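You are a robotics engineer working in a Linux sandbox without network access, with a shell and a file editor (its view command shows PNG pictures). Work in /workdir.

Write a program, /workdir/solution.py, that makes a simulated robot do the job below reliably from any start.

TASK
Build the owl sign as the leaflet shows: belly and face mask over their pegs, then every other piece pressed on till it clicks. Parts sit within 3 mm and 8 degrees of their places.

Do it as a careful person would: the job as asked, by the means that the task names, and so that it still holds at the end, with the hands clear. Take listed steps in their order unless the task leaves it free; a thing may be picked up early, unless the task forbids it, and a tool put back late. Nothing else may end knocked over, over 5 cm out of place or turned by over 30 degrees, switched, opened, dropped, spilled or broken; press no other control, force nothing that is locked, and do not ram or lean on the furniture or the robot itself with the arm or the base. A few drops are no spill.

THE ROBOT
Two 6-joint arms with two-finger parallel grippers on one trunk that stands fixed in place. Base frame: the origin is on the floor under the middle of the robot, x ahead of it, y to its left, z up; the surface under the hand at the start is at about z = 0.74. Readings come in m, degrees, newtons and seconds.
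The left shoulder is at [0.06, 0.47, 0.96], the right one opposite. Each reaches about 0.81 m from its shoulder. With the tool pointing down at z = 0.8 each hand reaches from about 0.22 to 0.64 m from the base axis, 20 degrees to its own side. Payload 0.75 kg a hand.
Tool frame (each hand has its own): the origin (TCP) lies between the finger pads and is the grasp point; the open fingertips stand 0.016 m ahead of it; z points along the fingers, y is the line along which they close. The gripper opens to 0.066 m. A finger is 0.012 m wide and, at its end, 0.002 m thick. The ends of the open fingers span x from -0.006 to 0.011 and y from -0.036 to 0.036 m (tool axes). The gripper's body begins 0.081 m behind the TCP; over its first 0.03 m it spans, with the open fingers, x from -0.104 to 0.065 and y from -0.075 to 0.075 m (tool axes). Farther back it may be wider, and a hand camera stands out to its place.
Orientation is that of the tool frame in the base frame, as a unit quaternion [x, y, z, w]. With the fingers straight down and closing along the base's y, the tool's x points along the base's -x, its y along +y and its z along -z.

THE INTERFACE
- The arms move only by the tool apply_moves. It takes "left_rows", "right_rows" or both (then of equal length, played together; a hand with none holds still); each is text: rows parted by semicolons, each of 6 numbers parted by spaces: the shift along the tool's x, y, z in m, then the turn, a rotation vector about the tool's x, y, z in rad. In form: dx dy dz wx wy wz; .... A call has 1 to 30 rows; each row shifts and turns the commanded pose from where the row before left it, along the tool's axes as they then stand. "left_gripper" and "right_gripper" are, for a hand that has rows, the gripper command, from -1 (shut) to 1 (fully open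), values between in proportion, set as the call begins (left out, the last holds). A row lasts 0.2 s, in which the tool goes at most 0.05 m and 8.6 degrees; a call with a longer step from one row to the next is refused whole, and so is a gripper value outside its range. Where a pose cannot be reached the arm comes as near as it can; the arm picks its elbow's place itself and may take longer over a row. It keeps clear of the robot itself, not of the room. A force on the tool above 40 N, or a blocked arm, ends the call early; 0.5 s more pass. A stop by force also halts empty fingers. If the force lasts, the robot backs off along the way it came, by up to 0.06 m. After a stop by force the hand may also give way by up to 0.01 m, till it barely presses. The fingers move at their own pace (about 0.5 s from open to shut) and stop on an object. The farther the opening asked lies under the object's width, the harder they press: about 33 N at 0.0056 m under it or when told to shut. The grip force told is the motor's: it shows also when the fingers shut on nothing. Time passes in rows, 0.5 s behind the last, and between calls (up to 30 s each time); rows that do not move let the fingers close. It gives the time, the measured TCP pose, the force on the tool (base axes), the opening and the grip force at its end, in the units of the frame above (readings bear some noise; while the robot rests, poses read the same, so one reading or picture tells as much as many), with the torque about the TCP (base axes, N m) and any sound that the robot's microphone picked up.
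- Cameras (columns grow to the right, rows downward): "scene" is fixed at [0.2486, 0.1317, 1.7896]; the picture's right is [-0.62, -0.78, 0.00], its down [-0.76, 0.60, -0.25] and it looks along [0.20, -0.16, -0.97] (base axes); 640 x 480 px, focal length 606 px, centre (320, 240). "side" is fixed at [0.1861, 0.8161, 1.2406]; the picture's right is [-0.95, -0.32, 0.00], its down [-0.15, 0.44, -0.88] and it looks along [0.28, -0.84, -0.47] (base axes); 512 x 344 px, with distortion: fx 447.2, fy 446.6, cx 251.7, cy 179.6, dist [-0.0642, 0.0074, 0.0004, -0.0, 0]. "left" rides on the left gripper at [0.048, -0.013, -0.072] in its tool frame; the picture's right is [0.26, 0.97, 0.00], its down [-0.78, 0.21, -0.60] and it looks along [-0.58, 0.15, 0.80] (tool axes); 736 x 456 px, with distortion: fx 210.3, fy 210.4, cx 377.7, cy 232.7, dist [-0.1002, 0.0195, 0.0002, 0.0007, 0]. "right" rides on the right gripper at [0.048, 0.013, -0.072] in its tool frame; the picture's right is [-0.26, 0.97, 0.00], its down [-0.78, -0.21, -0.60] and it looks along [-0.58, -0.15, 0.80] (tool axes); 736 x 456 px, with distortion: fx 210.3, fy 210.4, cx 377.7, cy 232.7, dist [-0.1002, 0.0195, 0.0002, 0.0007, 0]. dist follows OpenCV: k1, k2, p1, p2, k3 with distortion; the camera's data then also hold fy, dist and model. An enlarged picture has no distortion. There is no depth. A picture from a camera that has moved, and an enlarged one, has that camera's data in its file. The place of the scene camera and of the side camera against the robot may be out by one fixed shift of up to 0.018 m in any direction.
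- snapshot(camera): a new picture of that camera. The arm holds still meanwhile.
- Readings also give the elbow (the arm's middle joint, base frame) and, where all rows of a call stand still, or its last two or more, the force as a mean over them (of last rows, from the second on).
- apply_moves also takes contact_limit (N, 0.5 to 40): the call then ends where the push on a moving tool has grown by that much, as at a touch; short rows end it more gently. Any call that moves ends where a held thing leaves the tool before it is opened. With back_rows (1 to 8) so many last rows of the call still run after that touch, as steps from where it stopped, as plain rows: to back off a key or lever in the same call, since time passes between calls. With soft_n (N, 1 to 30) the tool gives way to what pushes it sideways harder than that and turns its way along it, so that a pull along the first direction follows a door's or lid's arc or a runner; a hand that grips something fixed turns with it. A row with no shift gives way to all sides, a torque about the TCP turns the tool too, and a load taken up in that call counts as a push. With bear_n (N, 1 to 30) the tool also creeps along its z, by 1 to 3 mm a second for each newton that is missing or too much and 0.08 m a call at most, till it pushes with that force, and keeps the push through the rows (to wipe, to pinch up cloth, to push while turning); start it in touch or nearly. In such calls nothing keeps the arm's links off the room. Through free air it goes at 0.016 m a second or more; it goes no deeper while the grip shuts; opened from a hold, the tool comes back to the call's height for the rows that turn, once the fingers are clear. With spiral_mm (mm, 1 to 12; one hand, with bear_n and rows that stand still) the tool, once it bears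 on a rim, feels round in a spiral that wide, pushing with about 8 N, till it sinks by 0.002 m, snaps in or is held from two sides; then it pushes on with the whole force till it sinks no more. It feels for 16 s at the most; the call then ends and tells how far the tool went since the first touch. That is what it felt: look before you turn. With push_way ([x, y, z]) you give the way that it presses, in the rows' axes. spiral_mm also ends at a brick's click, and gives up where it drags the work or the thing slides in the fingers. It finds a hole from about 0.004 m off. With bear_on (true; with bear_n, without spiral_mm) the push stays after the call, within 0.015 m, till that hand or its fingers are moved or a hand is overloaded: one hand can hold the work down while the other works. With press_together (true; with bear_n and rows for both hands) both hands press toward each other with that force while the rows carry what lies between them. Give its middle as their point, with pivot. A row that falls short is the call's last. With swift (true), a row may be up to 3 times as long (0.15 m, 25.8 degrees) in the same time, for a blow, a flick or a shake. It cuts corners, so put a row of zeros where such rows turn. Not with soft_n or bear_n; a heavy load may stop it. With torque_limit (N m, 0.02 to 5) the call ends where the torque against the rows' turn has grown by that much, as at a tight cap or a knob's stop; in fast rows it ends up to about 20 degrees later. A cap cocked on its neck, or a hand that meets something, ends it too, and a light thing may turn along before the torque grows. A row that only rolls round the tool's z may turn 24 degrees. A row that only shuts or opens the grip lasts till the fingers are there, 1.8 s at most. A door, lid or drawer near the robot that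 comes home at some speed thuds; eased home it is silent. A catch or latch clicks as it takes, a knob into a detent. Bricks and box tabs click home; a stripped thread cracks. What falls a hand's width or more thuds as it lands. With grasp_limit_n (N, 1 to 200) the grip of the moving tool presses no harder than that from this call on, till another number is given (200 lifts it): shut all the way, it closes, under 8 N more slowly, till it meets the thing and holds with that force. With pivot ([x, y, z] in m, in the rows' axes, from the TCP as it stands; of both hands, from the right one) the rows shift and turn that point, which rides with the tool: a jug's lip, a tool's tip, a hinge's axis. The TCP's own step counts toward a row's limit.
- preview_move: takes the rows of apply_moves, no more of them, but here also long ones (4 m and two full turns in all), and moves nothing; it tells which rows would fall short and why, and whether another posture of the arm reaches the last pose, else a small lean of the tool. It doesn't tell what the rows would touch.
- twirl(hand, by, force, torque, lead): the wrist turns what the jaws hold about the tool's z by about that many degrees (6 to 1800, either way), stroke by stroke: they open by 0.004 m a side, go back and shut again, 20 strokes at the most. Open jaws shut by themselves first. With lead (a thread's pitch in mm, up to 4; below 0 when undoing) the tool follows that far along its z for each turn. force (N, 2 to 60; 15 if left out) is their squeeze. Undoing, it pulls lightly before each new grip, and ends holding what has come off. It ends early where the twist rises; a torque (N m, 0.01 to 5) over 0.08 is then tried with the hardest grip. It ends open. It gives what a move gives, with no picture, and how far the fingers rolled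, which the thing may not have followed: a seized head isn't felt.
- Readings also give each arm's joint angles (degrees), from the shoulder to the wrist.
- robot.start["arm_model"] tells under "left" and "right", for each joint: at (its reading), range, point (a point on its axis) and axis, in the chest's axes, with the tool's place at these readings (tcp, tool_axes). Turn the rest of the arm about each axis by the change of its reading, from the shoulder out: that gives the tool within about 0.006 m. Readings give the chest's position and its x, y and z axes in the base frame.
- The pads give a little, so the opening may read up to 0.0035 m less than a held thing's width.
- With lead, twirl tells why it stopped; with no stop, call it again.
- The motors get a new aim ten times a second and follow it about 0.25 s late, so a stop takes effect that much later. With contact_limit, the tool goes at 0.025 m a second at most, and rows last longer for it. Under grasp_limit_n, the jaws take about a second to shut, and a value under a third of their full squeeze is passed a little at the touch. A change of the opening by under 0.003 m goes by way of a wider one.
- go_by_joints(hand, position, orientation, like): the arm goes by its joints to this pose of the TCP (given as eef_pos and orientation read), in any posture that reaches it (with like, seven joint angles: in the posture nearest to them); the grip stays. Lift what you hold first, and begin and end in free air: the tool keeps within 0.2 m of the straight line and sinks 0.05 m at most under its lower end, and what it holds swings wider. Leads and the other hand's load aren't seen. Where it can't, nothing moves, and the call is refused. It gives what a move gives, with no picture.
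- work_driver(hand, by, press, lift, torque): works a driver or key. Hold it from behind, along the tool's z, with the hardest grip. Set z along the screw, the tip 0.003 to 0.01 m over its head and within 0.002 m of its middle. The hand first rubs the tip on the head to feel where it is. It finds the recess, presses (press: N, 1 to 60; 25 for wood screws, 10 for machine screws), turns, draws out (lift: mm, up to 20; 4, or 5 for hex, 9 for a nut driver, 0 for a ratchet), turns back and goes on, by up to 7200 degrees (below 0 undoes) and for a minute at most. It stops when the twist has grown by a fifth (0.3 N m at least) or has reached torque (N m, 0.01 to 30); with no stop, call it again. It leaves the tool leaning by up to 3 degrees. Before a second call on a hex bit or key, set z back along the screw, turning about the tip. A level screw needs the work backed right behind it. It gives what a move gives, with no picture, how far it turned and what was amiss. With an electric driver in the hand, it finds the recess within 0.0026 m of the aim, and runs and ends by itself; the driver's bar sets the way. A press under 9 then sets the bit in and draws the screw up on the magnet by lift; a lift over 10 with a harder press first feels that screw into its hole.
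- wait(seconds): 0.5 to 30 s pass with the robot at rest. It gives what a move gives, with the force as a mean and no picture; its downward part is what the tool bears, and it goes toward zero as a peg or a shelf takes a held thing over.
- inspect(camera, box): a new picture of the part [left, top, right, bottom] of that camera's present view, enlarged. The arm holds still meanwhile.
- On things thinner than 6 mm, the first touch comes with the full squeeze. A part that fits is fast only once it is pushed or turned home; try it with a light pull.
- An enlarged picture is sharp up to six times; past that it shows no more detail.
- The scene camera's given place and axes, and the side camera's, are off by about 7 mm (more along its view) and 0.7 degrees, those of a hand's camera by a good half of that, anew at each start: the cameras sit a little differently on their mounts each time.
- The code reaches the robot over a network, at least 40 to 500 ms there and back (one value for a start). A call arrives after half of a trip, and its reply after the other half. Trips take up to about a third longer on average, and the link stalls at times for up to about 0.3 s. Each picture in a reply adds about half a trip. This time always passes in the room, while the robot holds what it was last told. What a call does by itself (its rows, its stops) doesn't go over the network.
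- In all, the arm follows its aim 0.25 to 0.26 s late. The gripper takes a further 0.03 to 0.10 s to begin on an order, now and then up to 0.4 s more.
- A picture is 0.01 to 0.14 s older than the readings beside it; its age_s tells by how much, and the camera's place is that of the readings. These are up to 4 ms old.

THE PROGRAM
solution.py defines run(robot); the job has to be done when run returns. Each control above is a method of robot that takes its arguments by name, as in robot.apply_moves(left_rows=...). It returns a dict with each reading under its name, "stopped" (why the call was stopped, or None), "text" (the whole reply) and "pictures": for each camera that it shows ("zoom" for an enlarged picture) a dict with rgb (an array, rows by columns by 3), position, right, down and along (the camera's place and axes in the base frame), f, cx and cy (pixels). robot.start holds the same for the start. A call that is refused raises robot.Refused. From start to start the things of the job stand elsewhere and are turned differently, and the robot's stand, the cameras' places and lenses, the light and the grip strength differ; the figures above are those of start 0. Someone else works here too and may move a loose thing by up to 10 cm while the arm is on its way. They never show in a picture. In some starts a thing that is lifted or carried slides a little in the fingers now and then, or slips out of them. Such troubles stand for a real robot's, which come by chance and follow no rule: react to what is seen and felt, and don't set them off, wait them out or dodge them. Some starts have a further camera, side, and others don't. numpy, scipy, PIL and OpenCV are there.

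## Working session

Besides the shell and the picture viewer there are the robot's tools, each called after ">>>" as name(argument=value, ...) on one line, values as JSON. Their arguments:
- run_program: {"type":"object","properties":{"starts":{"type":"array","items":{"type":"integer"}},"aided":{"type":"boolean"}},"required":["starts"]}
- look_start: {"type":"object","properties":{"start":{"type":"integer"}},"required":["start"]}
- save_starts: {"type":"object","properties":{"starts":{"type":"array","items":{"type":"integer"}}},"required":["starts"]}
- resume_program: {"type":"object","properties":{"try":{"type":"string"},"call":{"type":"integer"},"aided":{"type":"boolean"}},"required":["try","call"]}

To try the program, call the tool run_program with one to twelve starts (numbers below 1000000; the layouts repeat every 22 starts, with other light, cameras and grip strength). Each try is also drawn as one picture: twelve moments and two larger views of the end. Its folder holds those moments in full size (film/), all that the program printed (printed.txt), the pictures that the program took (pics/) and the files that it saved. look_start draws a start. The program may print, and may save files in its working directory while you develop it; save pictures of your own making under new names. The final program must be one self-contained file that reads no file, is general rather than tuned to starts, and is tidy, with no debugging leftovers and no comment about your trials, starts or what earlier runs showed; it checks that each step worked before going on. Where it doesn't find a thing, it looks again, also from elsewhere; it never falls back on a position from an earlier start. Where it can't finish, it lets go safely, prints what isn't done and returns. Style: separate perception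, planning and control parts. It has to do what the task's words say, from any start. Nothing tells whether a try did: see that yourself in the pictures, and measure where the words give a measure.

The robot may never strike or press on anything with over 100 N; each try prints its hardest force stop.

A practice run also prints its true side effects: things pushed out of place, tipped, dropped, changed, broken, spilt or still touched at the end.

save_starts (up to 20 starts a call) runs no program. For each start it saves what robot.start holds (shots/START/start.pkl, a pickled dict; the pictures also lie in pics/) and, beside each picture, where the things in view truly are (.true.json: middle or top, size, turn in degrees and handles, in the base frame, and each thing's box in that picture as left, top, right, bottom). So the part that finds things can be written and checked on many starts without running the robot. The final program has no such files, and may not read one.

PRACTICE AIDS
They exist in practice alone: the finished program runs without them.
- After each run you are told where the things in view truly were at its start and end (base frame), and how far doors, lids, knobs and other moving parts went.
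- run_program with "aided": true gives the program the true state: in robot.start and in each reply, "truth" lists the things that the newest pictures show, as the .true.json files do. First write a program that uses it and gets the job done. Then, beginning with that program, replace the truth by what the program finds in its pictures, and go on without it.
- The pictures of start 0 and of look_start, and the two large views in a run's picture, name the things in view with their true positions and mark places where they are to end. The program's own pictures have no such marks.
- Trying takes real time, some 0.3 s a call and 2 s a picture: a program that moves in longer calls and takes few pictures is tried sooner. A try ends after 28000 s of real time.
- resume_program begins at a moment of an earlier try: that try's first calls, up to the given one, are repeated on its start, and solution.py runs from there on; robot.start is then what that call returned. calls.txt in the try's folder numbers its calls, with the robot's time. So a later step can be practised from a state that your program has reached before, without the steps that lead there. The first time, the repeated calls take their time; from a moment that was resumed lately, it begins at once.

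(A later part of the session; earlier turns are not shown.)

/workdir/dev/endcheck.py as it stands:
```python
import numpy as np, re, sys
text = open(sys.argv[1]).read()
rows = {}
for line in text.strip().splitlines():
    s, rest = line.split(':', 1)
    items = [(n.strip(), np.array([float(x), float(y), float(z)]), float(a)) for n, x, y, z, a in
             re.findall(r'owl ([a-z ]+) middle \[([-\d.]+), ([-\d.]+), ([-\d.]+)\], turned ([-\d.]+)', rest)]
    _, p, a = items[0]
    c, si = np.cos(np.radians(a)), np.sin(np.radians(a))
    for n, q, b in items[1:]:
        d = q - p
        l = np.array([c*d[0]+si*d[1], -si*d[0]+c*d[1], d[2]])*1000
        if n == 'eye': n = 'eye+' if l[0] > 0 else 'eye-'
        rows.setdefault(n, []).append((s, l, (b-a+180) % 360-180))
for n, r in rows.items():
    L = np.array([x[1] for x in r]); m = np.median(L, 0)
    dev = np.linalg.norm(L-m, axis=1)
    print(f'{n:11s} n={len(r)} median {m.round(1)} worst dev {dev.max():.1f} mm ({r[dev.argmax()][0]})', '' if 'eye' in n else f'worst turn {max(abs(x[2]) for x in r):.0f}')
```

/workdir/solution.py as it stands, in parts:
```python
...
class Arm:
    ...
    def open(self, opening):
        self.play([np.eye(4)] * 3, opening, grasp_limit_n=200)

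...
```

>>> run_program(starts=[3312,3313,3314,3315,3316,3317,3318,3319,3320,3321], aided=false)

```text
start 3312: the program ran to its end; ended at 765 s after 395 calls; force stops 0; side effects: none; picture: runs/051_start3312/film.png
truly, at the start (base frame, m): owl plaque middle [0.488, -0.025, 0.764], turned -90.0 degrees; owl belly middle [0.514, 0.331, 0.751], turned 166.0 degrees; owl face mask middle [0.649, 0.181, 0.751], turned -111.0 degrees; owl branch middle [0.281, -0.148, 0.745], turned -82.0 degrees; owl right wing middle [0.607, -0.268, 0.754], turned 94.0 degrees; owl left wing middle [0.531, 0.197, 0.754], turned -105.0 degrees; owl beak middle [0.538, -0.237, 0.754], turned 28.0 degrees; owl eye middle [0.672, -0.12, 0.745], turned 97.0 degrees; owl eye middle [0.589, -0.352, 0.754], turned 52.0 degrees; owl moon middle [0.402, 0.172, 0.754], turned -13.0 degrees; beige work board middle [0.493, -0.025, 0.744], turned -90.0 degrees
truly, at the end (base frame, m): owl plaque middle [0.487, -0.024, 0.764], turned -90.0 degrees; owl belly middle [0.451, -0.024, 0.767], turned -90.0 degrees; owl face mask middle [0.527, -0.024, 0.767], turned -91.0 degrees; owl branch middle [0.404, -0.023, 0.767], turned -90.0 degrees; owl right wing middle [0.46, -0.06, 0.777], turned -90.0 degrees; owl left wing middle [0.46, 0.012, 0.777], turned -90.0 degrees; owl beak middle [0.509, -0.024, 0.777], turned -90.0 degrees; owl eye middle [0.533, 0.005, 0.777], turned 111.0 degrees; owl eye middle [0.533, -0.053, 0.777], turned 74.0 degrees; owl moon middle [0.565, -0.11, 0.764], turned -90.0 degrees
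The owl sign is built.

start 3313: the program ran to its end; ended at 1021 s after 526 calls; force stops 0; side effects: none; picture: runs/051_start3313/film.png
truly, at the start (base frame, m): owl plaque middle [0.515, 0.024, 0.764], turned -179.0 degrees; owl belly middle [0.343, 0.172, 0.751], turned 89.0 degrees; owl face mask middle [0.575, 0.228, 0.754], turned 93.0 degrees; owl branch middle [0.618, -0.283, 0.754], turned -174.0 degrees; owl right wing middle [0.453, -0.214, 0.754], turned -91.0 degrees; owl left wing middle [0.52, 0.38, 0.751], turned -35.0 degrees; owl beak middle [0.288, -0.114, 0.745], turned -173.0 degrees; owl eye middle [0.314, 0.009, 0.745], turned 1.0 degrees; owl eye middle [0.54, -0.191, 0.754], turned -163.0 degrees; owl moon middle [0.629, 0.369, 0.753], turned 3.0 degrees; beige work board middle [0.493, 0.025, 0.744], turned -90.0 degrees
truly, at the end (base frame, m): owl plaque middle [0.524, 0.03, 0.764], turned -178.0 degrees; owl belly middle [0.522, 0.066, 0.767], turned -178.0 degrees; owl face mask middle [0.525, -0.01, 0.767], turned -178.0 degrees; owl branch middle [0.52, 0.113, 0.767], turned -178.0 degrees; owl right wing middle [0.487, 0.055, 0.777], turned -177.0 degrees; owl left wing middle [0.559, 0.058, 0.777], turned -177.0 degrees; owl beak middle [0.525, 0.008, 0.777], turned -179.0 degrees; owl eye middle [0.497, -0.017, 0.777], turned -26.0 degrees; owl eye middle [0.555, -0.015, 0.777], turned 147.0 degrees; owl moon middle [0.441, -0.052, 0.764], turned -178.0 degrees
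Setback: the left arm did not get through: stopped in row 8 (left hand): the held thing left the tool; the commanded pose is now the measured one.
Setback: the beak is not where it was.
Setback: the right arm did not get through: stopped in row 30 (right hand): the held thing left the tool; the commanded pose is now the measured one.
The owl sign is built.

start 3314: the program ran to its end; ended at 992 s after 544 calls; force stops 0; side effects: none; picture: runs/051_start3314/film.png
truly, at the start (base frame, m): owl plaque middle [0.488, 0.025, 0.764], turned -90.0 degrees; owl belly middle [0.5, 0.411, 0.745], turned 20.0 degrees; owl face mask middle [0.581, 0.289, 0.754], turned 77.0 degrees; owl branch middle [0.539, -0.21, 0.754], turned 28.0 degrees; owl right wing middle [0.298, -0.025, 0.745], turned -180.0 degrees; owl left wing middle [0.395, 0.255, 0.754], turned -64.0 degrees; owl beak middle [0.449, -0.358, 0.745], turned -85.0 degrees; owl eye middle [0.682, -0.18, 0.745], turned 7.0 degrees; owl eye middle [0.378, -0.29, 0.754], turned -40.0 degrees; owl moon middle [0.637, 0.138, 0.751], turned 58.0 degrees; beige work board middle [0.493, 0.025, 0.744], turned -90.0 degrees
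truly, at the end (base frame, m): owl plaque middle [0.494, 0.03, 0.764], turned -89.0 degrees; owl belly middle [0.458, 0.029, 0.767], turned -89.0 degrees; owl face mask middle [0.534, 0.031, 0.767], turned -89.0 degrees; owl branch middle [0.41, 0.028, 0.767], turned -88.0 degrees; owl right wing middle [0.468, -0.007, 0.777], turned -88.0 degrees; owl left wing middle [0.466, 0.065, 0.777], turned -89.0 degrees; owl beak middle [0.515, 0.031, 0.777], turned -88.0 degrees; owl eye middle [0.539, 0.06, 0.777], turned -72.0 degrees; owl eye middle [0.541, 0.002, 0.777], turned -135.0 degrees; owl moon middle [0.574, -0.054, 0.764], turned -89.0 degrees
Setback: the right arm did not get through: stopped in row 8 (right hand): the held thing left the tool; the commanded pose is now the measured one.
The owl sign is built.

start 3315: the program ran to its end; ended at 996 s after 512 calls; force stops 0; side effects: none; picture: runs/051_start3315/film.png
truly, at the start (base frame, m): owl plaque middle [0.462, -0.093, 0.764], turned -92.0 degrees; owl belly middle [0.41, 0.128, 0.754], turned -85.0 degrees; owl face mask middle [0.643, 0.104, 0.745], turned -68.0 degrees; owl branch middle [0.531, -0.405, 0.754], turned -106.0 degrees; owl right wing middle [0.491, -0.254, 0.754], turned -113.0 degrees; owl left wing middle [0.469, 0.208, 0.754], turned 165.0 degrees; owl beak middle [0.678, -0.232, 0.745], turned 68.0 degrees; owl eye middle [0.714, -0.318, 0.745], turned -20.0 degrees; owl eye middle [0.36, -0.284, 0.754], turned -52.0 degrees; owl moon middle [0.54, 0.239, 0.754], turned 106.0 degrees; beige work board middle [0.467, -0.093, 0.744], turned -92.0 degrees
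truly, at the end (base frame, m): owl plaque middle [0.461, -0.092, 0.764], turned -94.0 degrees; owl belly middle [0.424, -0.09, 0.767], turned -94.0 degrees; owl face mask middle [0.5, -0.095, 0.767], turned -94.0 degrees; owl branch middle [0.377, -0.087, 0.767], turned -93.0 degrees; owl right wing middle [0.431, -0.127, 0.777], turned -93.0 degrees; owl left wing middle [0.436, -0.055, 0.777], turned -94.0 degrees; owl beak middle [0.482, -0.094, 0.777], turned -94.0 degrees; owl eye middle [0.505, -0.124, 0.777], turned -53.0 degrees; owl eye middle [0.508, -0.066, 0.777], turned 109.0 degrees; owl moon middle [0.533, -0.183, 0.764], turned -93.0 degrees
The owl sign is built.

start 3316: the program ran to its end; ended at 817 s after 454 calls; force stops 0; side effects: none; picture: runs/051_start3316/film.png
truly, at the start (base frame, m): owl plaque middle [0.488, 0.025, 0.764], turned -90.0 degrees; owl belly middle [0.456, 0.19, 0.754], turned -157.0 degrees; owl face mask middle [0.341, 0.182, 0.752], turned -179.0 degrees; owl branch middle [0.565, -0.269, 0.754], turned 153.0 degrees; owl right wing middle [0.291, 0.032, 0.745], turned -132.0 degrees; owl left wing middle [0.439, 0.361, 0.754], turned -27.0 degrees; owl beak middle [0.563, -0.153, 0.754], turned 149.0 degrees; owl eye middle [0.272, -0.092, 0.745], turned 34.0 degrees; owl eye middle [0.364, -0.271, 0.754], turned -3.0 degrees; owl moon middle [0.665, 0.148, 0.745], turned 10.0 degrees; beige work board middle [0.493, 0.025, 0.744], turned -90.0 degrees
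truly, at the end (base frame, m): owl plaque middle [0.488, 0.029, 0.764], turned -90.0 degrees; owl belly middle [0.452, 0.028, 0.767], turned -89.0 degrees; owl face mask middle [0.528, 0.029, 0.767], turned -89.0 degrees; owl branch middle [0.405, 0.028, 0.767], turned -89.0 degrees; owl right wing middle [0.461, -0.008, 0.777], turned -89.0 degrees; owl left wing middle [0.461, 0.064, 0.777], turned -90.0 degrees; owl beak middle [0.51, 0.029, 0.777], turned -90.0 degrees; owl eye middle [0.534, 0.058, 0.777], turned 93.0 degrees; owl eye middle [0.534, 0.0, 0.777], turned -167.0 degrees; owl moon middle [0.567, -0.057, 0.764], turned -90.0 degrees
The owl sign is built.

start 3317: the program ran to its end; ended at 1131 s after 627 calls; force stops 0; side effects: none; picture: runs/051_start3317/film.png
truly, at the start (base frame, m): owl plaque middle [0.416, -0.009, 0.764], turned 170.0 degrees; owl belly middle [0.61, 0.002, 0.754], turned 32.0 degrees; owl face mask middle [0.609, 0.139, 0.754], turned 77.0 degrees; owl branch middle [0.539, -0.313, 0.754], turned 83.0 degrees; owl right wing middle [0.287, -0.295, 0.745], turned 10.0 degrees; owl left wing middle [0.393, 0.239, 0.754], turned 109.0 degrees; owl beak middle [0.343, -0.317, 0.752], turned 169.0 degrees; owl eye middle [0.443, -0.169, 0.754], turned -83.0 degrees; owl eye middle [0.586, -0.164, 0.754], turned -31.0 degrees; owl moon middle [0.481, 0.319, 0.754], turned -70.0 degrees; beige work board middle [0.494, 0.002, 0.744], turned -92.0 degrees
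truly, at the end (base frame, m): owl plaque middle [0.417, -0.012, 0.764], turned 170.0 degrees; owl belly middle [0.423, 0.023, 0.767], turned 170.0 degrees; owl face mask middle [0.41, -0.051, 0.767], turned 170.0 degrees; owl branch middle [0.432, 0.07, 0.767], turned 169.0 degrees; owl right wing middle [0.386, 0.021, 0.777], turned 170.0 degrees; owl left wing middle [0.457, 0.008, 0.777], turned 170.0 degrees; owl beak middle [0.413, -0.033, 0.777], turned 170.0 degrees; owl eye middle [0.437, -0.063, 0.777], turned 37.0 degrees; owl eye middle [0.38, -0.052, 0.777], turned 4.0 degrees; owl moon middle [0.319, -0.074, 0.764], turned 170.0 degrees
Setback: the left arm did not get through: stopped in row 7 (left hand): the held thing left the tool; the commanded pose is now the measured one.
Setback: the right arm did not get through: out of reach.
Setback: the right arm did not get through: out of reach.
Setback: the right arm did not get through: out of reach.
The owl sign is built.

start 3318: the program ran to its end; ended at 1209 s after 576 calls; force stops 0; side effects: none; picture: runs/051_start3318/film.png
truly, at the start (base frame, m): owl plaque middle [0.538, 0.025, 0.764], turned -90.0 degrees; owl belly middle [0.429, 0.341, 0.754], turned 111.0 degrees; owl face mask middle [0.598, 0.192, 0.754], turned 1.0 degrees; owl branch middle [0.725, -0.206, 0.745], turned -82.0 degrees; owl right wing middle [0.296, -0.182, 0.745], turned -95.0 degrees; owl left wing middle [0.351, -0.027, 0.745], turned -26.0 degrees; owl beak middle [0.585, -0.196, 0.754], turned 0.0 degrees; owl eye middle [0.527, -0.207, 0.754], turned -148.0 degrees; owl eye middle [0.366, -0.337, 0.745], turned 158.0 degrees; owl moon middle [0.622, 0.346, 0.754], turned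 99.0 degrees; beige work board middle [0.543, 0.025, 0.744], turned -90.0 degrees
truly, at the end (base frame, m): owl plaque middle [0.541, 0.025, 0.764], turned -90.0 degrees; owl belly middle [0.504, 0.025, 0.767], turned -90.0 degrees; owl face mask middle [0.58, 0.025, 0.767], turned -90.0 degrees; owl branch middle [0.457, 0.024, 0.767], turned -90.0 degrees; owl right wing middle [0.514, -0.011, 0.777], turned -89.0 degrees; owl left wing middle [0.513, 0.061, 0.777], turned -90.0 degrees; owl beak middle [0.562, 0.025, 0.777], turned -90.0 degrees; owl eye middle [0.586, 0.054, 0.777], turned 130.0 degrees; owl eye middle [0.587, -0.004, 0.777], turned -75.0 degrees; owl moon middle [0.619, -0.06, 0.764], turned -89.0 degrees
Setback: the right arm did not get through: stopped in row 9 (right hand): the held thing left the tool; the commanded pose is now the measured one.
The owl sign is built.

start 3319: the program ran to its end; ended at 1036 s after 512 calls; force stops 0; side effects: none; picture: runs/051_start3319/film.png
truly, at the start (base frame, m): owl plaque middle [0.538, -0.025, 0.764], turned -90.0 degrees; owl belly middle [0.348, 0.171, 0.745], turned 0.0 degrees; owl face mask middle [0.682, 0.205, 0.753], turned -130.0 degrees; owl branch middle [0.612, -0.353, 0.754], turned -93.0 degrees; owl right wing middle [0.274, -0.146, 0.745], turned 159.0 degrees; owl left wing middle [0.507, 0.289, 0.754], turned 142.0 degrees; owl beak middle [0.464, -0.369, 0.752], turned 113.0 degrees; owl eye middle [0.722, -0.29, 0.745], turned -135.0 degrees; owl eye middle [0.373, -0.169, 0.745], turned 69.0 degrees; owl moon middle [0.595, 0.311, 0.754], turned -91.0 degrees; beige work board middle [0.543, -0.025, 0.744], turned -90.0 degrees
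truly, at the end (base frame, m): owl plaque middle [0.54, -0.026, 0.764], turned -89.0 degrees; owl belly middle [0.504, -0.026, 0.767], turned -89.0 degrees; owl face mask middle [0.579, -0.026, 0.767], turned -89.0 degrees; owl branch middle [0.456, -0.027, 0.767], turned -89.0 degrees; owl right wing middle [0.513, -0.062, 0.777], turned -89.0 degrees; owl left wing middle [0.512, 0.01, 0.777], turned -90.0 degrees; owl beak middle [0.561, -0.026, 0.777], turned -89.0 degrees; owl eye middle [0.586, -0.055, 0.777], turned -80.0 degrees; owl eye middle [0.585, 0.003, 0.777], turned 158.0 degrees; owl moon middle [0.618, -0.111, 0.764], turned -89.0 degrees
Setback: the left arm did not get through: stopped in row 14 (left hand): the held thing left the tool; the commanded pose is now the measured one.
Setback: the moon sits oddly in the hand.
The owl sign is built.

start 3320: the program ran to its end; ended at 721 s after 394 calls; force stops 0; side effects: none; picture: runs/051_start3320/film.png
truly, at the start (base frame, m): owl plaque middle [0.409, 0.039, 0.764], turned -2.0 degrees; owl belly middle [0.31, 0.255, 0.745], turned 43.0 degrees; owl face mask middle [0.642, 0.269, 0.751], turned 60.0 degrees; owl branch middle [0.407, -0.367, 0.745], turned 21.0 degrees; owl right wing middle [0.424, -0.218, 0.754], turned 178.0 degrees; owl left wing middle [0.514, 0.382, 0.751], turned -178.0 degrees; owl beak middle [0.515, -0.302, 0.754], turned -48.0 degrees; owl eye middle [0.592, -0.058, 0.754], turned 129.0 degrees; owl eye middle [0.348, -0.154, 0.751], turned -163.0 degrees; owl moon middle [0.523, 0.269, 0.754], turned -87.0 degrees; beige work board middle [0.493, 0.025, 0.744], turned -90.0 degrees
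truly, at the end (base frame, m): owl plaque middle [0.412, 0.04, 0.764], turned -3.0 degrees; owl belly middle [0.41, 0.004, 0.767], turned -2.0 degrees; owl face mask middle [0.413, 0.079, 0.767], turned -3.0 degrees; owl branch middle [0.408, -0.044, 0.767], turned -3.0 degrees; owl right wing middle [0.446, 0.011, 0.777], turned -3.0 degrees; owl left wing middle [0.374, 0.014, 0.777], turned -3.0 degrees; owl beak middle [0.413, 0.061, 0.777], turned -3.0 degrees; owl eye middle [0.443, 0.084, 0.777], turned 126.0 degrees; owl eye middle [0.385, 0.087, 0.777], turned 103.0 degrees; owl moon middle [0.501, 0.114, 0.764], turned -3.0 degrees
The owl sign is built.

start 3321: the program ran to its end; ended at 905 s after 403 calls; force stops 0; side effects: none; picture: runs/051_start3321/film.png
truly, at the start (base frame, m): owl plaque middle [0.481, 0.031, 0.764], turned -90.0 degrees; owl belly middle [0.386, 0.298, 0.754], turned -48.0 degrees; owl face mask middle [0.549, 0.222, 0.754], turned -90.0 degrees; owl branch middle [0.609, -0.203, 0.754], turned 106.0 degrees; owl right wing middle [0.349, -0.288, 0.753], turned -171.0 degrees; owl left wing middle [0.616, 0.319, 0.754], turned -179.0 degrees; owl beak middle [0.44, -0.313, 0.752], turned -140.0 degrees; owl eye middle [0.522, -0.123, 0.754], turned -86.0 degrees; owl eye middle [0.493, -0.3, 0.754], turned -110.0 degrees; owl moon middle [0.305, 0.145, 0.745], turned 110.0 degrees; beige work board middle [0.486, 0.031, 0.744], turned -90.0 degrees
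truly, at the end (base frame, m): owl plaque middle [0.482, 0.03, 0.764], turned -90.0 degrees; owl belly middle [0.446, 0.029, 0.767], turned -90.0 degrees; owl face mask middle [0.522, 0.03, 0.767], turned -90.0 degrees; owl branch middle [0.399, 0.029, 0.767], turned -90.0 degrees; owl right wing middle [0.455, -0.007, 0.777], turned -89.0 degrees; owl left wing middle [0.455, 0.066, 0.777], turned -90.0 degrees; owl beak middle [0.504, 0.03, 0.777], turned -89.0 degrees; owl eye middle [0.528, 0.059, 0.777], turned -109.0 degrees; owl eye middle [0.528, 0.001, 0.777], turned 53.0 degrees; owl moon middle [0.56, -0.056, 0.764], turned -90.0 degrees
The owl sign is built.
```

```bash
cd /workdir && cp dev/end050.txt dev/end051.txt && cat >> dev/end051.txt <<'EOF'
3312: owl plaque middle [0.487, -0.024, 0.764], turned -90.0 degrees; owl belly middle [0.451, -0.024, 0.767], turned -90.0 degrees; owl face mask middle [0.527, -0.024, 0.767], turned -91.0 degrees; owl branch middle [0.404, -0.023, 0.767], turned -90.0 degrees; owl right wing middle [0.46, -0.06, 0.777], turned -90.0 degrees; owl left wing middle [0.46, 0.012, 0.777], turned -90.0 degrees; owl beak middle [0.509, -0.024, 0.777], turned -90.0 degrees; owl eye middle [0.533, 0.005, 0.777], turned 111.0 degrees; owl eye middle [0.533, -0.053, 0.777], turned 74.0 degrees; owl moon middle [0.565, -0.11, 0.764], turned -90.0 degrees
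3313: owl plaque middle [0.524, 0.03, 0.764], turned -178.0 degrees; owl belly middle [0.522, 0.066, 0.767], turned -178.0 degrees; owl face mask middle [0.525, -0.01, 0.767], turned -178.0 degrees; owl branch middle [0.52, 0.113, 0.767], turned -178.0 degrees; owl right wing middle [0.487, 0.055, 0.777], turned -177.0 degrees; owl left wing middle [0.559, 0.058, 0.777], turned -177.0 degrees; owl beak middle [0.525, 0.008, 0.777], turned -179.0 degrees; owl eye middle [0.497, -0.017, 0.777], turned -26.0 degrees; owl eye middle [0.555, -0.015, 0.777], turned 147.0 degrees; owl moon middle [0.441, -0.052, 0.764], turned -178.0 degrees
3314: owl plaque middle [0.494, 0.03, 0.764], turned -89.0 degrees; owl belly middle [0.458, 0.029, 0.767], turned -89.0 degrees; owl face mask middle [0.534, 0.031, 0.767], turned -89.0 degrees; owl branch middle [0.41, 0.028, 0.767], turned -88.0 degrees; owl right wing middle [0.468, -0.007, 0.777], turned -88.0 degrees; owl left wing middle [0.466, 0.065, 0.777], turned -89.0 degrees; owl beak middle [0.515, 0.031, 0.777], turned -88.0 degrees; owl eye middle [0.539, 0.06, 0.777], turned -72.0 degrees; owl eye middle [0.541, 0.002, 0.777], turned -135.0 degrees; owl moon middle [0.574, -0.054, 0.764], turned -89.0 degrees
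3315: owl plaque middle [0.461, -0.092, 0.764], turned -94.0 degrees; owl belly middle [0.424, -0.09, 0.767], turned -94.0 degrees; owl face mask middle [0.5, -0.095, 0.767], turned -94.0 degrees; owl branch middle [0.377, -0.087, 0.767], turned -93.0 degrees; owl right wing middle [0.431, -0.127, 0.777], turned -93.0 degrees; owl left wing middle [0.436, -0.055, 0.777], turned -94.0 degrees; owl beak middle [0.482, -0.094, 0.777], turned -94.0 degrees; owl eye middle [0.505, -0.124, 0.777], turned -53.0 degrees; owl eye middle [0.508, -0.066, 0.777], turned 109.0 degrees; owl moon middle [0.533, -0.183, 0.764], turned -93.0 degrees
3316: owl plaque middle [0.488, 0.029, 0.764], turned -90.0 degrees; owl belly middle [0.452, 0.028, 0.767], turned -89.0 degrees; owl face mask middle [0.528, 0.029, 0.767], turned -89.0 degrees; owl branch middle [0.405, 0.028, 0.767], turned -89.0 degrees; owl right wing middle [0.461, -0.008, 0.777], turned -89.0 degrees; owl left wing middle [0.461, 0.064, 0.777], turned -90.0 degrees; owl beak middle [0.51, 0.029, 0.777], turned -90.0 degrees; owl eye middle [0.534, 0.058, 0.777], turned 93.0 degrees; owl eye middle [0.534, 0.0, 0.777], turned -167.0 degrees; owl moon middle [0.567, -0.057, 0.764], turned -90.0 degrees
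3317: owl plaque middle [0.417, -0.012, 0.764], turned 170.0 degrees; owl belly middle [0.423, 0.023, 0.767], turned 170.0 degrees; owl face mask middle [0.41, -0.051, 0.767], turned 170.0 degrees; owl branch middle [0.432, 0.07, 0.767], turned 169.0 degrees; owl right wing middle [0.386, 0.021, 0.777], turned 170.0 degrees; owl left wing middle [0.457, 0.008, 0.777], turned 170.0 degrees; owl beak middle [0.413, -0.033, 0.777], turned 170.0 degrees; owl eye middle [0.437, -0.063, 0.777], turned 37.0 degrees; owl eye middle [0.38, -0.052, 0.777], turned 4.0 degrees; owl moon middle [0.319, -0.074, 0.764], turned 170.0 degrees
3318: owl plaque middle [0.541, 0.025, 0.764], turned -90.0 degrees; owl belly middle [0.504, 0.025, 0.767], turned -90.0 degrees; owl face mask middle [0.58, 0.025, 0.767], turned -90.0 degrees; owl branch middle [0.457, 0.024, 0.767], turned -90.0 degrees; owl right wing middle [0.514, -0.011, 0.777], turned -89.0 degrees; owl left wing middle [0.513, 0.061, 0.777], turned -90.0 degrees; owl beak middle [0.562, 0.025, 0.777], turned -90.0 degrees; owl eye middle [0.586, 0.054, 0.777], turned 130.0 degrees; owl eye middle [0.587, -0.004, 0.777], turned -75.0 degrees; owl moon middle [0.619, -0.06, 0.764], turned -89.0 degrees
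3319: owl plaque middle [0.54, -0.026, 0.764], turned -89.0 degrees; owl belly middle [0.504, -0.026, 0.767], turned -89.0 degrees; owl face mask middle [0.579, -0.026, 0.767], turned -89.0 degrees; owl branch middle [0.456, -0.027, 0.767], turned -89.0 degrees; owl right wing middle [0.513, -0.062, 0.777], turned -89.0 degrees; owl left wing middle [0.512, 0.01, 0.777], turned -90.0 degrees; owl beak middle [0.561, -0.026, 0.777], turned -89.0 degrees; owl eye middle [0.586, -0.055, 0.777], turned -80.0 degrees; owl eye middle [0.585, 0.003, 0.777], turned 158.0 degrees; owl moon middle [0.618, -0.111, 0.764], turned -89.0 degrees
3320: owl plaque middle [0.412, 0.04, 0.764], turned -3.0 degrees; owl belly middle [0.41, 0.004, 0.767], turned -2.0 degrees; owl face mask middle [0.413, 0.079, 0.767], turned -3.0 degrees; owl branch middle [0.408, -0.044, 0.767], turned -3.0 degrees; owl right wing middle [0.446, 0.011, 0.777], turned -3.0 degrees; owl left wing middle [0.374, 0.014, 0.777], turned -3.0 degrees; owl beak middle [0.413, 0.061, 0.777], turned -3.0 degrees; owl eye middle [0.443, 0.084, 0.777], turned 126.0 degrees; owl eye middle [0.385, 0.087, 0.777], turned 103.0 degrees; owl moon middle [0.501, 0.114, 0.764], turned -3.0 degrees
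3321: owl plaque middle [0.482, 0.03, 0.764], turned -90.0 degrees; owl belly middle [0.446, 0.029, 0.767], turned -90.0 degrees; owl face mask middle [0.522, 0.03, 0.767], turned -90.0 degrees; owl branch middle [0.399, 0.029, 0.767], turned -90.0 degrees; owl right wing middle [0.455, -0.007, 0.777], turned -89.0 degrees; owl left wing middle [0.455, 0.066, 0.777], turned -90.0 degrees; owl beak middle [0.504, 0.03, 0.777], turned -89.0 degrees; owl eye middle [0.528, 0.059, 0.777], turned -109.0 degrees; owl eye middle [0.528, 0.001, 0.777], turned 53.0 degrees; owl moon middle [0.56, -0.056, 0.764], turned -90.0 degrees
EOF
python3 dev/endcheck.py dev/end051.txt; cmp solution.py runs/051_start3321/solution.py && cmp solution.py runs/050_start3300/solution.py && echo same
for d in runs/050_start33* runs/051_start33*; do echo "$(basename $d) slips=$(grep -c 'left the tool' $d/printed.txt) setbacks=$(grep -c Setback $d/printed.txt) clicks=$(grep -ci 'click' $d/calls.txt) thud=$(grep -ci 'thud' $d/calls.txt)"; done; head -c 1500 runs/051_start3317/calls.txt; grep -n "^PLACES\|place=\|Kind(" solution.py | head -20
python3 - <<'EOF'
from PIL import Image
import glob
ds = sorted(glob.glob('/workdir/runs/050_start33*')+glob.glob('/workdir/runs/051_start33*'))
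W,H=320,240
M=Image.new('RGB',(W*6,H*4))
for i,d in enumerate(ds):
    f=sorted(glob.glob(d+'/film/*.png'))[-1]
    M.paste(Image.open(f).convert('RGB').resize((W,H)),(W*(i%6),H*(i//6)))
M.save('/workdir/dev/ends_051.png')
EOF
```

```text
belly       n=22 median [ -0. -36.   3.] worst dev 1.2 mm (3315) worst turn 1
face mask   n=22 median [ 0.  39.7  3. ] worst dev 1.3 mm (3320) worst turn 1
branch      n=22 median [ -0. -84.   3.] worst dev 1.4 mm (3313) worst turn 1
right wing  n=22 median [ 36. -27.  13.] worst dev 1.1 mm (3315) worst turn 1
left wing   n=22 median [-36.  -27.2  13. ] worst dev 1.0 mm (3316) worst turn 1
beak        n=22 median [ 0.  21.1 13. ] worst dev 1.1 mm (3303) worst turn 2
eye+        n=22 median [29. 46. 13.] worst dev 1.4 mm (3302) 
eye-        n=22 median [-29.   45.9  13. ] worst dev 1.0 mm (3302) 
moon        n=22 median [85.8 78.   0. ] worst dev 1.6 mm (3319) worst turn 4
same
050_start3300 slips=0 setbacks=0 clicks=0 thud=0
050_start3301 slips=1 setbacks=1 clicks=0 thud=0
050_start3302 slips=2 setbacks=2 clicks=0 thud=0
050_start3303 slips=0 setbacks=0 clicks=0 thud=0
050_start3304 slips=0 setbacks=1 clicks=0 thud=0
050_start3305 slips=0 setbacks=1 clicks=0 thud=0
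050_start3306 slips=0 setbacks=0 clicks=0 thud=0
050_start3307 slips=0 setbacks=0 clicks=0 thud=0
050_start3308 slips=1 setbacks=1 clicks=0 thud=0
050_start3309 slips=0 setbacks=0 clicks=0 thud=0
050_start3310 slips=1 setbacks=2 clicks=0 thud=0
050_start3311 slips=0 setbacks=3 clicks=0 thud=0
051_start3312 slips=0 setbacks=0 clicks=0 thud=0
051_start3313 slips=2 setbacks=3 clicks=0 thud=0
051_start3314 slips=1 setbacks=1 clicks=0 thud=0
051_start3315 slips=0 setbacks=0 clicks=0 thud=0
051_start3316 slips=0 setbacks=0 clicks=0 thud=0
051_start3317 slips=1 setbacks=4 clicks=0 thud=0
051_start3318 slips=1 setbacks=1 clicks=0 thud=0
051_start3319 slips=1 setbacks=2 clicks=0 thud=0
051_start3320 slips=0 setbacks=0 clicks=0 thud=0
051_start3321 slips=0 setbacks=0 clicks=0 thud=0
1 3.4 s apply_moves
2 5.8 s apply_moves
3 5.9 s inspect
4 6.0 s inspect
5 6.2 s inspect
6 6.4 s inspect
7 6.5 s inspect
8 6.7 s inspect
9 15.6 s apply_moves
10 18.2 s apply_moves
11 18.3 s inspect
12 25.1 s apply_moves
13 26.3 s apply_moves
14 26.4 s inspect
15 30.6 s apply_moves
16 30.7 s inspect
17 37.6 s apply_moves
18 37.7 s inspect
19 41.8 s apply_moves
20 41.9 s inspect
21 48.8 s apply_moves
22 55.4 s apply_moves
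23 56.8 s apply_moves
24 56.9 s inspect
25 57.0 s inspect
26 57.2 s inspect
27 57.3 s inspect
28 57.5 s inspect
29 57.7 s inspect
30 64.6 s apply_moves
31 67.2 s apply_moves
32 67.3 s inspect
33 74.3 s apply_moves
34 75.3 s apply_moves
35 75.4 s inspect
36 79.9 s apply_moves
37 80.0 s inspect
38 86.8 s apply_moves
39 86.9 s inspect
40 91.0 s apply_moves
41 91.1 s inspect
42 97.9 s apply_moves
43 104.5 s apply_moves
44 105.9 s apply_moves
45 106.0 s inspect
46 106.2 s inspect
47 106.3 s inspect
48 106.5 s inspect
49 106.6 s inspect
50 106.8 s inspect
51 107.1 s inspect
52 107.3 s inspect
53 107.4 s inspect
54 107.6 s inspect
55 107.7 s inspect
56 107.9 s inspect
57 119.3 s apply_moves
58 122.7 s apply_moves
59 122.8 s inspect
60 125.0 s apply_moves
61 126.2 s apply_moves
62 127.6 s apply_moves
63 128.8 s apply_moves
64 129.8 s apply_moves
65 130.8 s apply_moves
66 133.4 s apply_moves
67 134.6 s apply_moves
68 136.8 s apply_moves
69 136.9 s inspect
70 145.6 s apply_moves
71 147.4 s apply_moves
72 148.6 s apply_moves
73 149.6 s apply_moves
74 150.8 s apply_moves
7274:            self.faces.append(Kind(name, mirrored(shape), tint, np.multiply(sockets, (-1, 1)),
295:BELLY = Kind("belly", ellipse(0, 0, 26, 33), "white", [(0, 16), (0, -16)],
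297:MASK = Kind("face mask", union(ellipse(29, 0, 26.5), ellipse(-29, 0, 26.5), ellipse(0, -12, 17, 27)), "white",
300:RIGHT_WING = Kind("right wing", WING_SHAPE, "orange", [(0.3, 15.4), (0.3, -18.6)], lines=FEATHERS)
301:LEFT_WING = Kind("left wing", mirrored(WING_SHAPE), "orange", [(-0.3, 15.4), (-0.3, -18.6)],
303:BEAK = Kind("beak", polygon([(0, 12.84), (9.92, 7.69), (0, -13.04), (-9.92, 7.69)], 1.69), "red", [(0, 2.3)])
304:EYE = Kind("eye", ellipse(0, 0, 18.5), "yellow", [(0, 0)], [ellipse(0, 0, 9)])
305:MOON = Kind("moon", without(ellipse(0, 0, 20), ellipse(-16.96, 4.96, 16.43)), "white", [(8, 0)],
307:BRANCH = Kind("branch", union(box(0, 0, 150, 20, 8), polygon([(53.8, 6), (70, 17)], 4)), "green",
```

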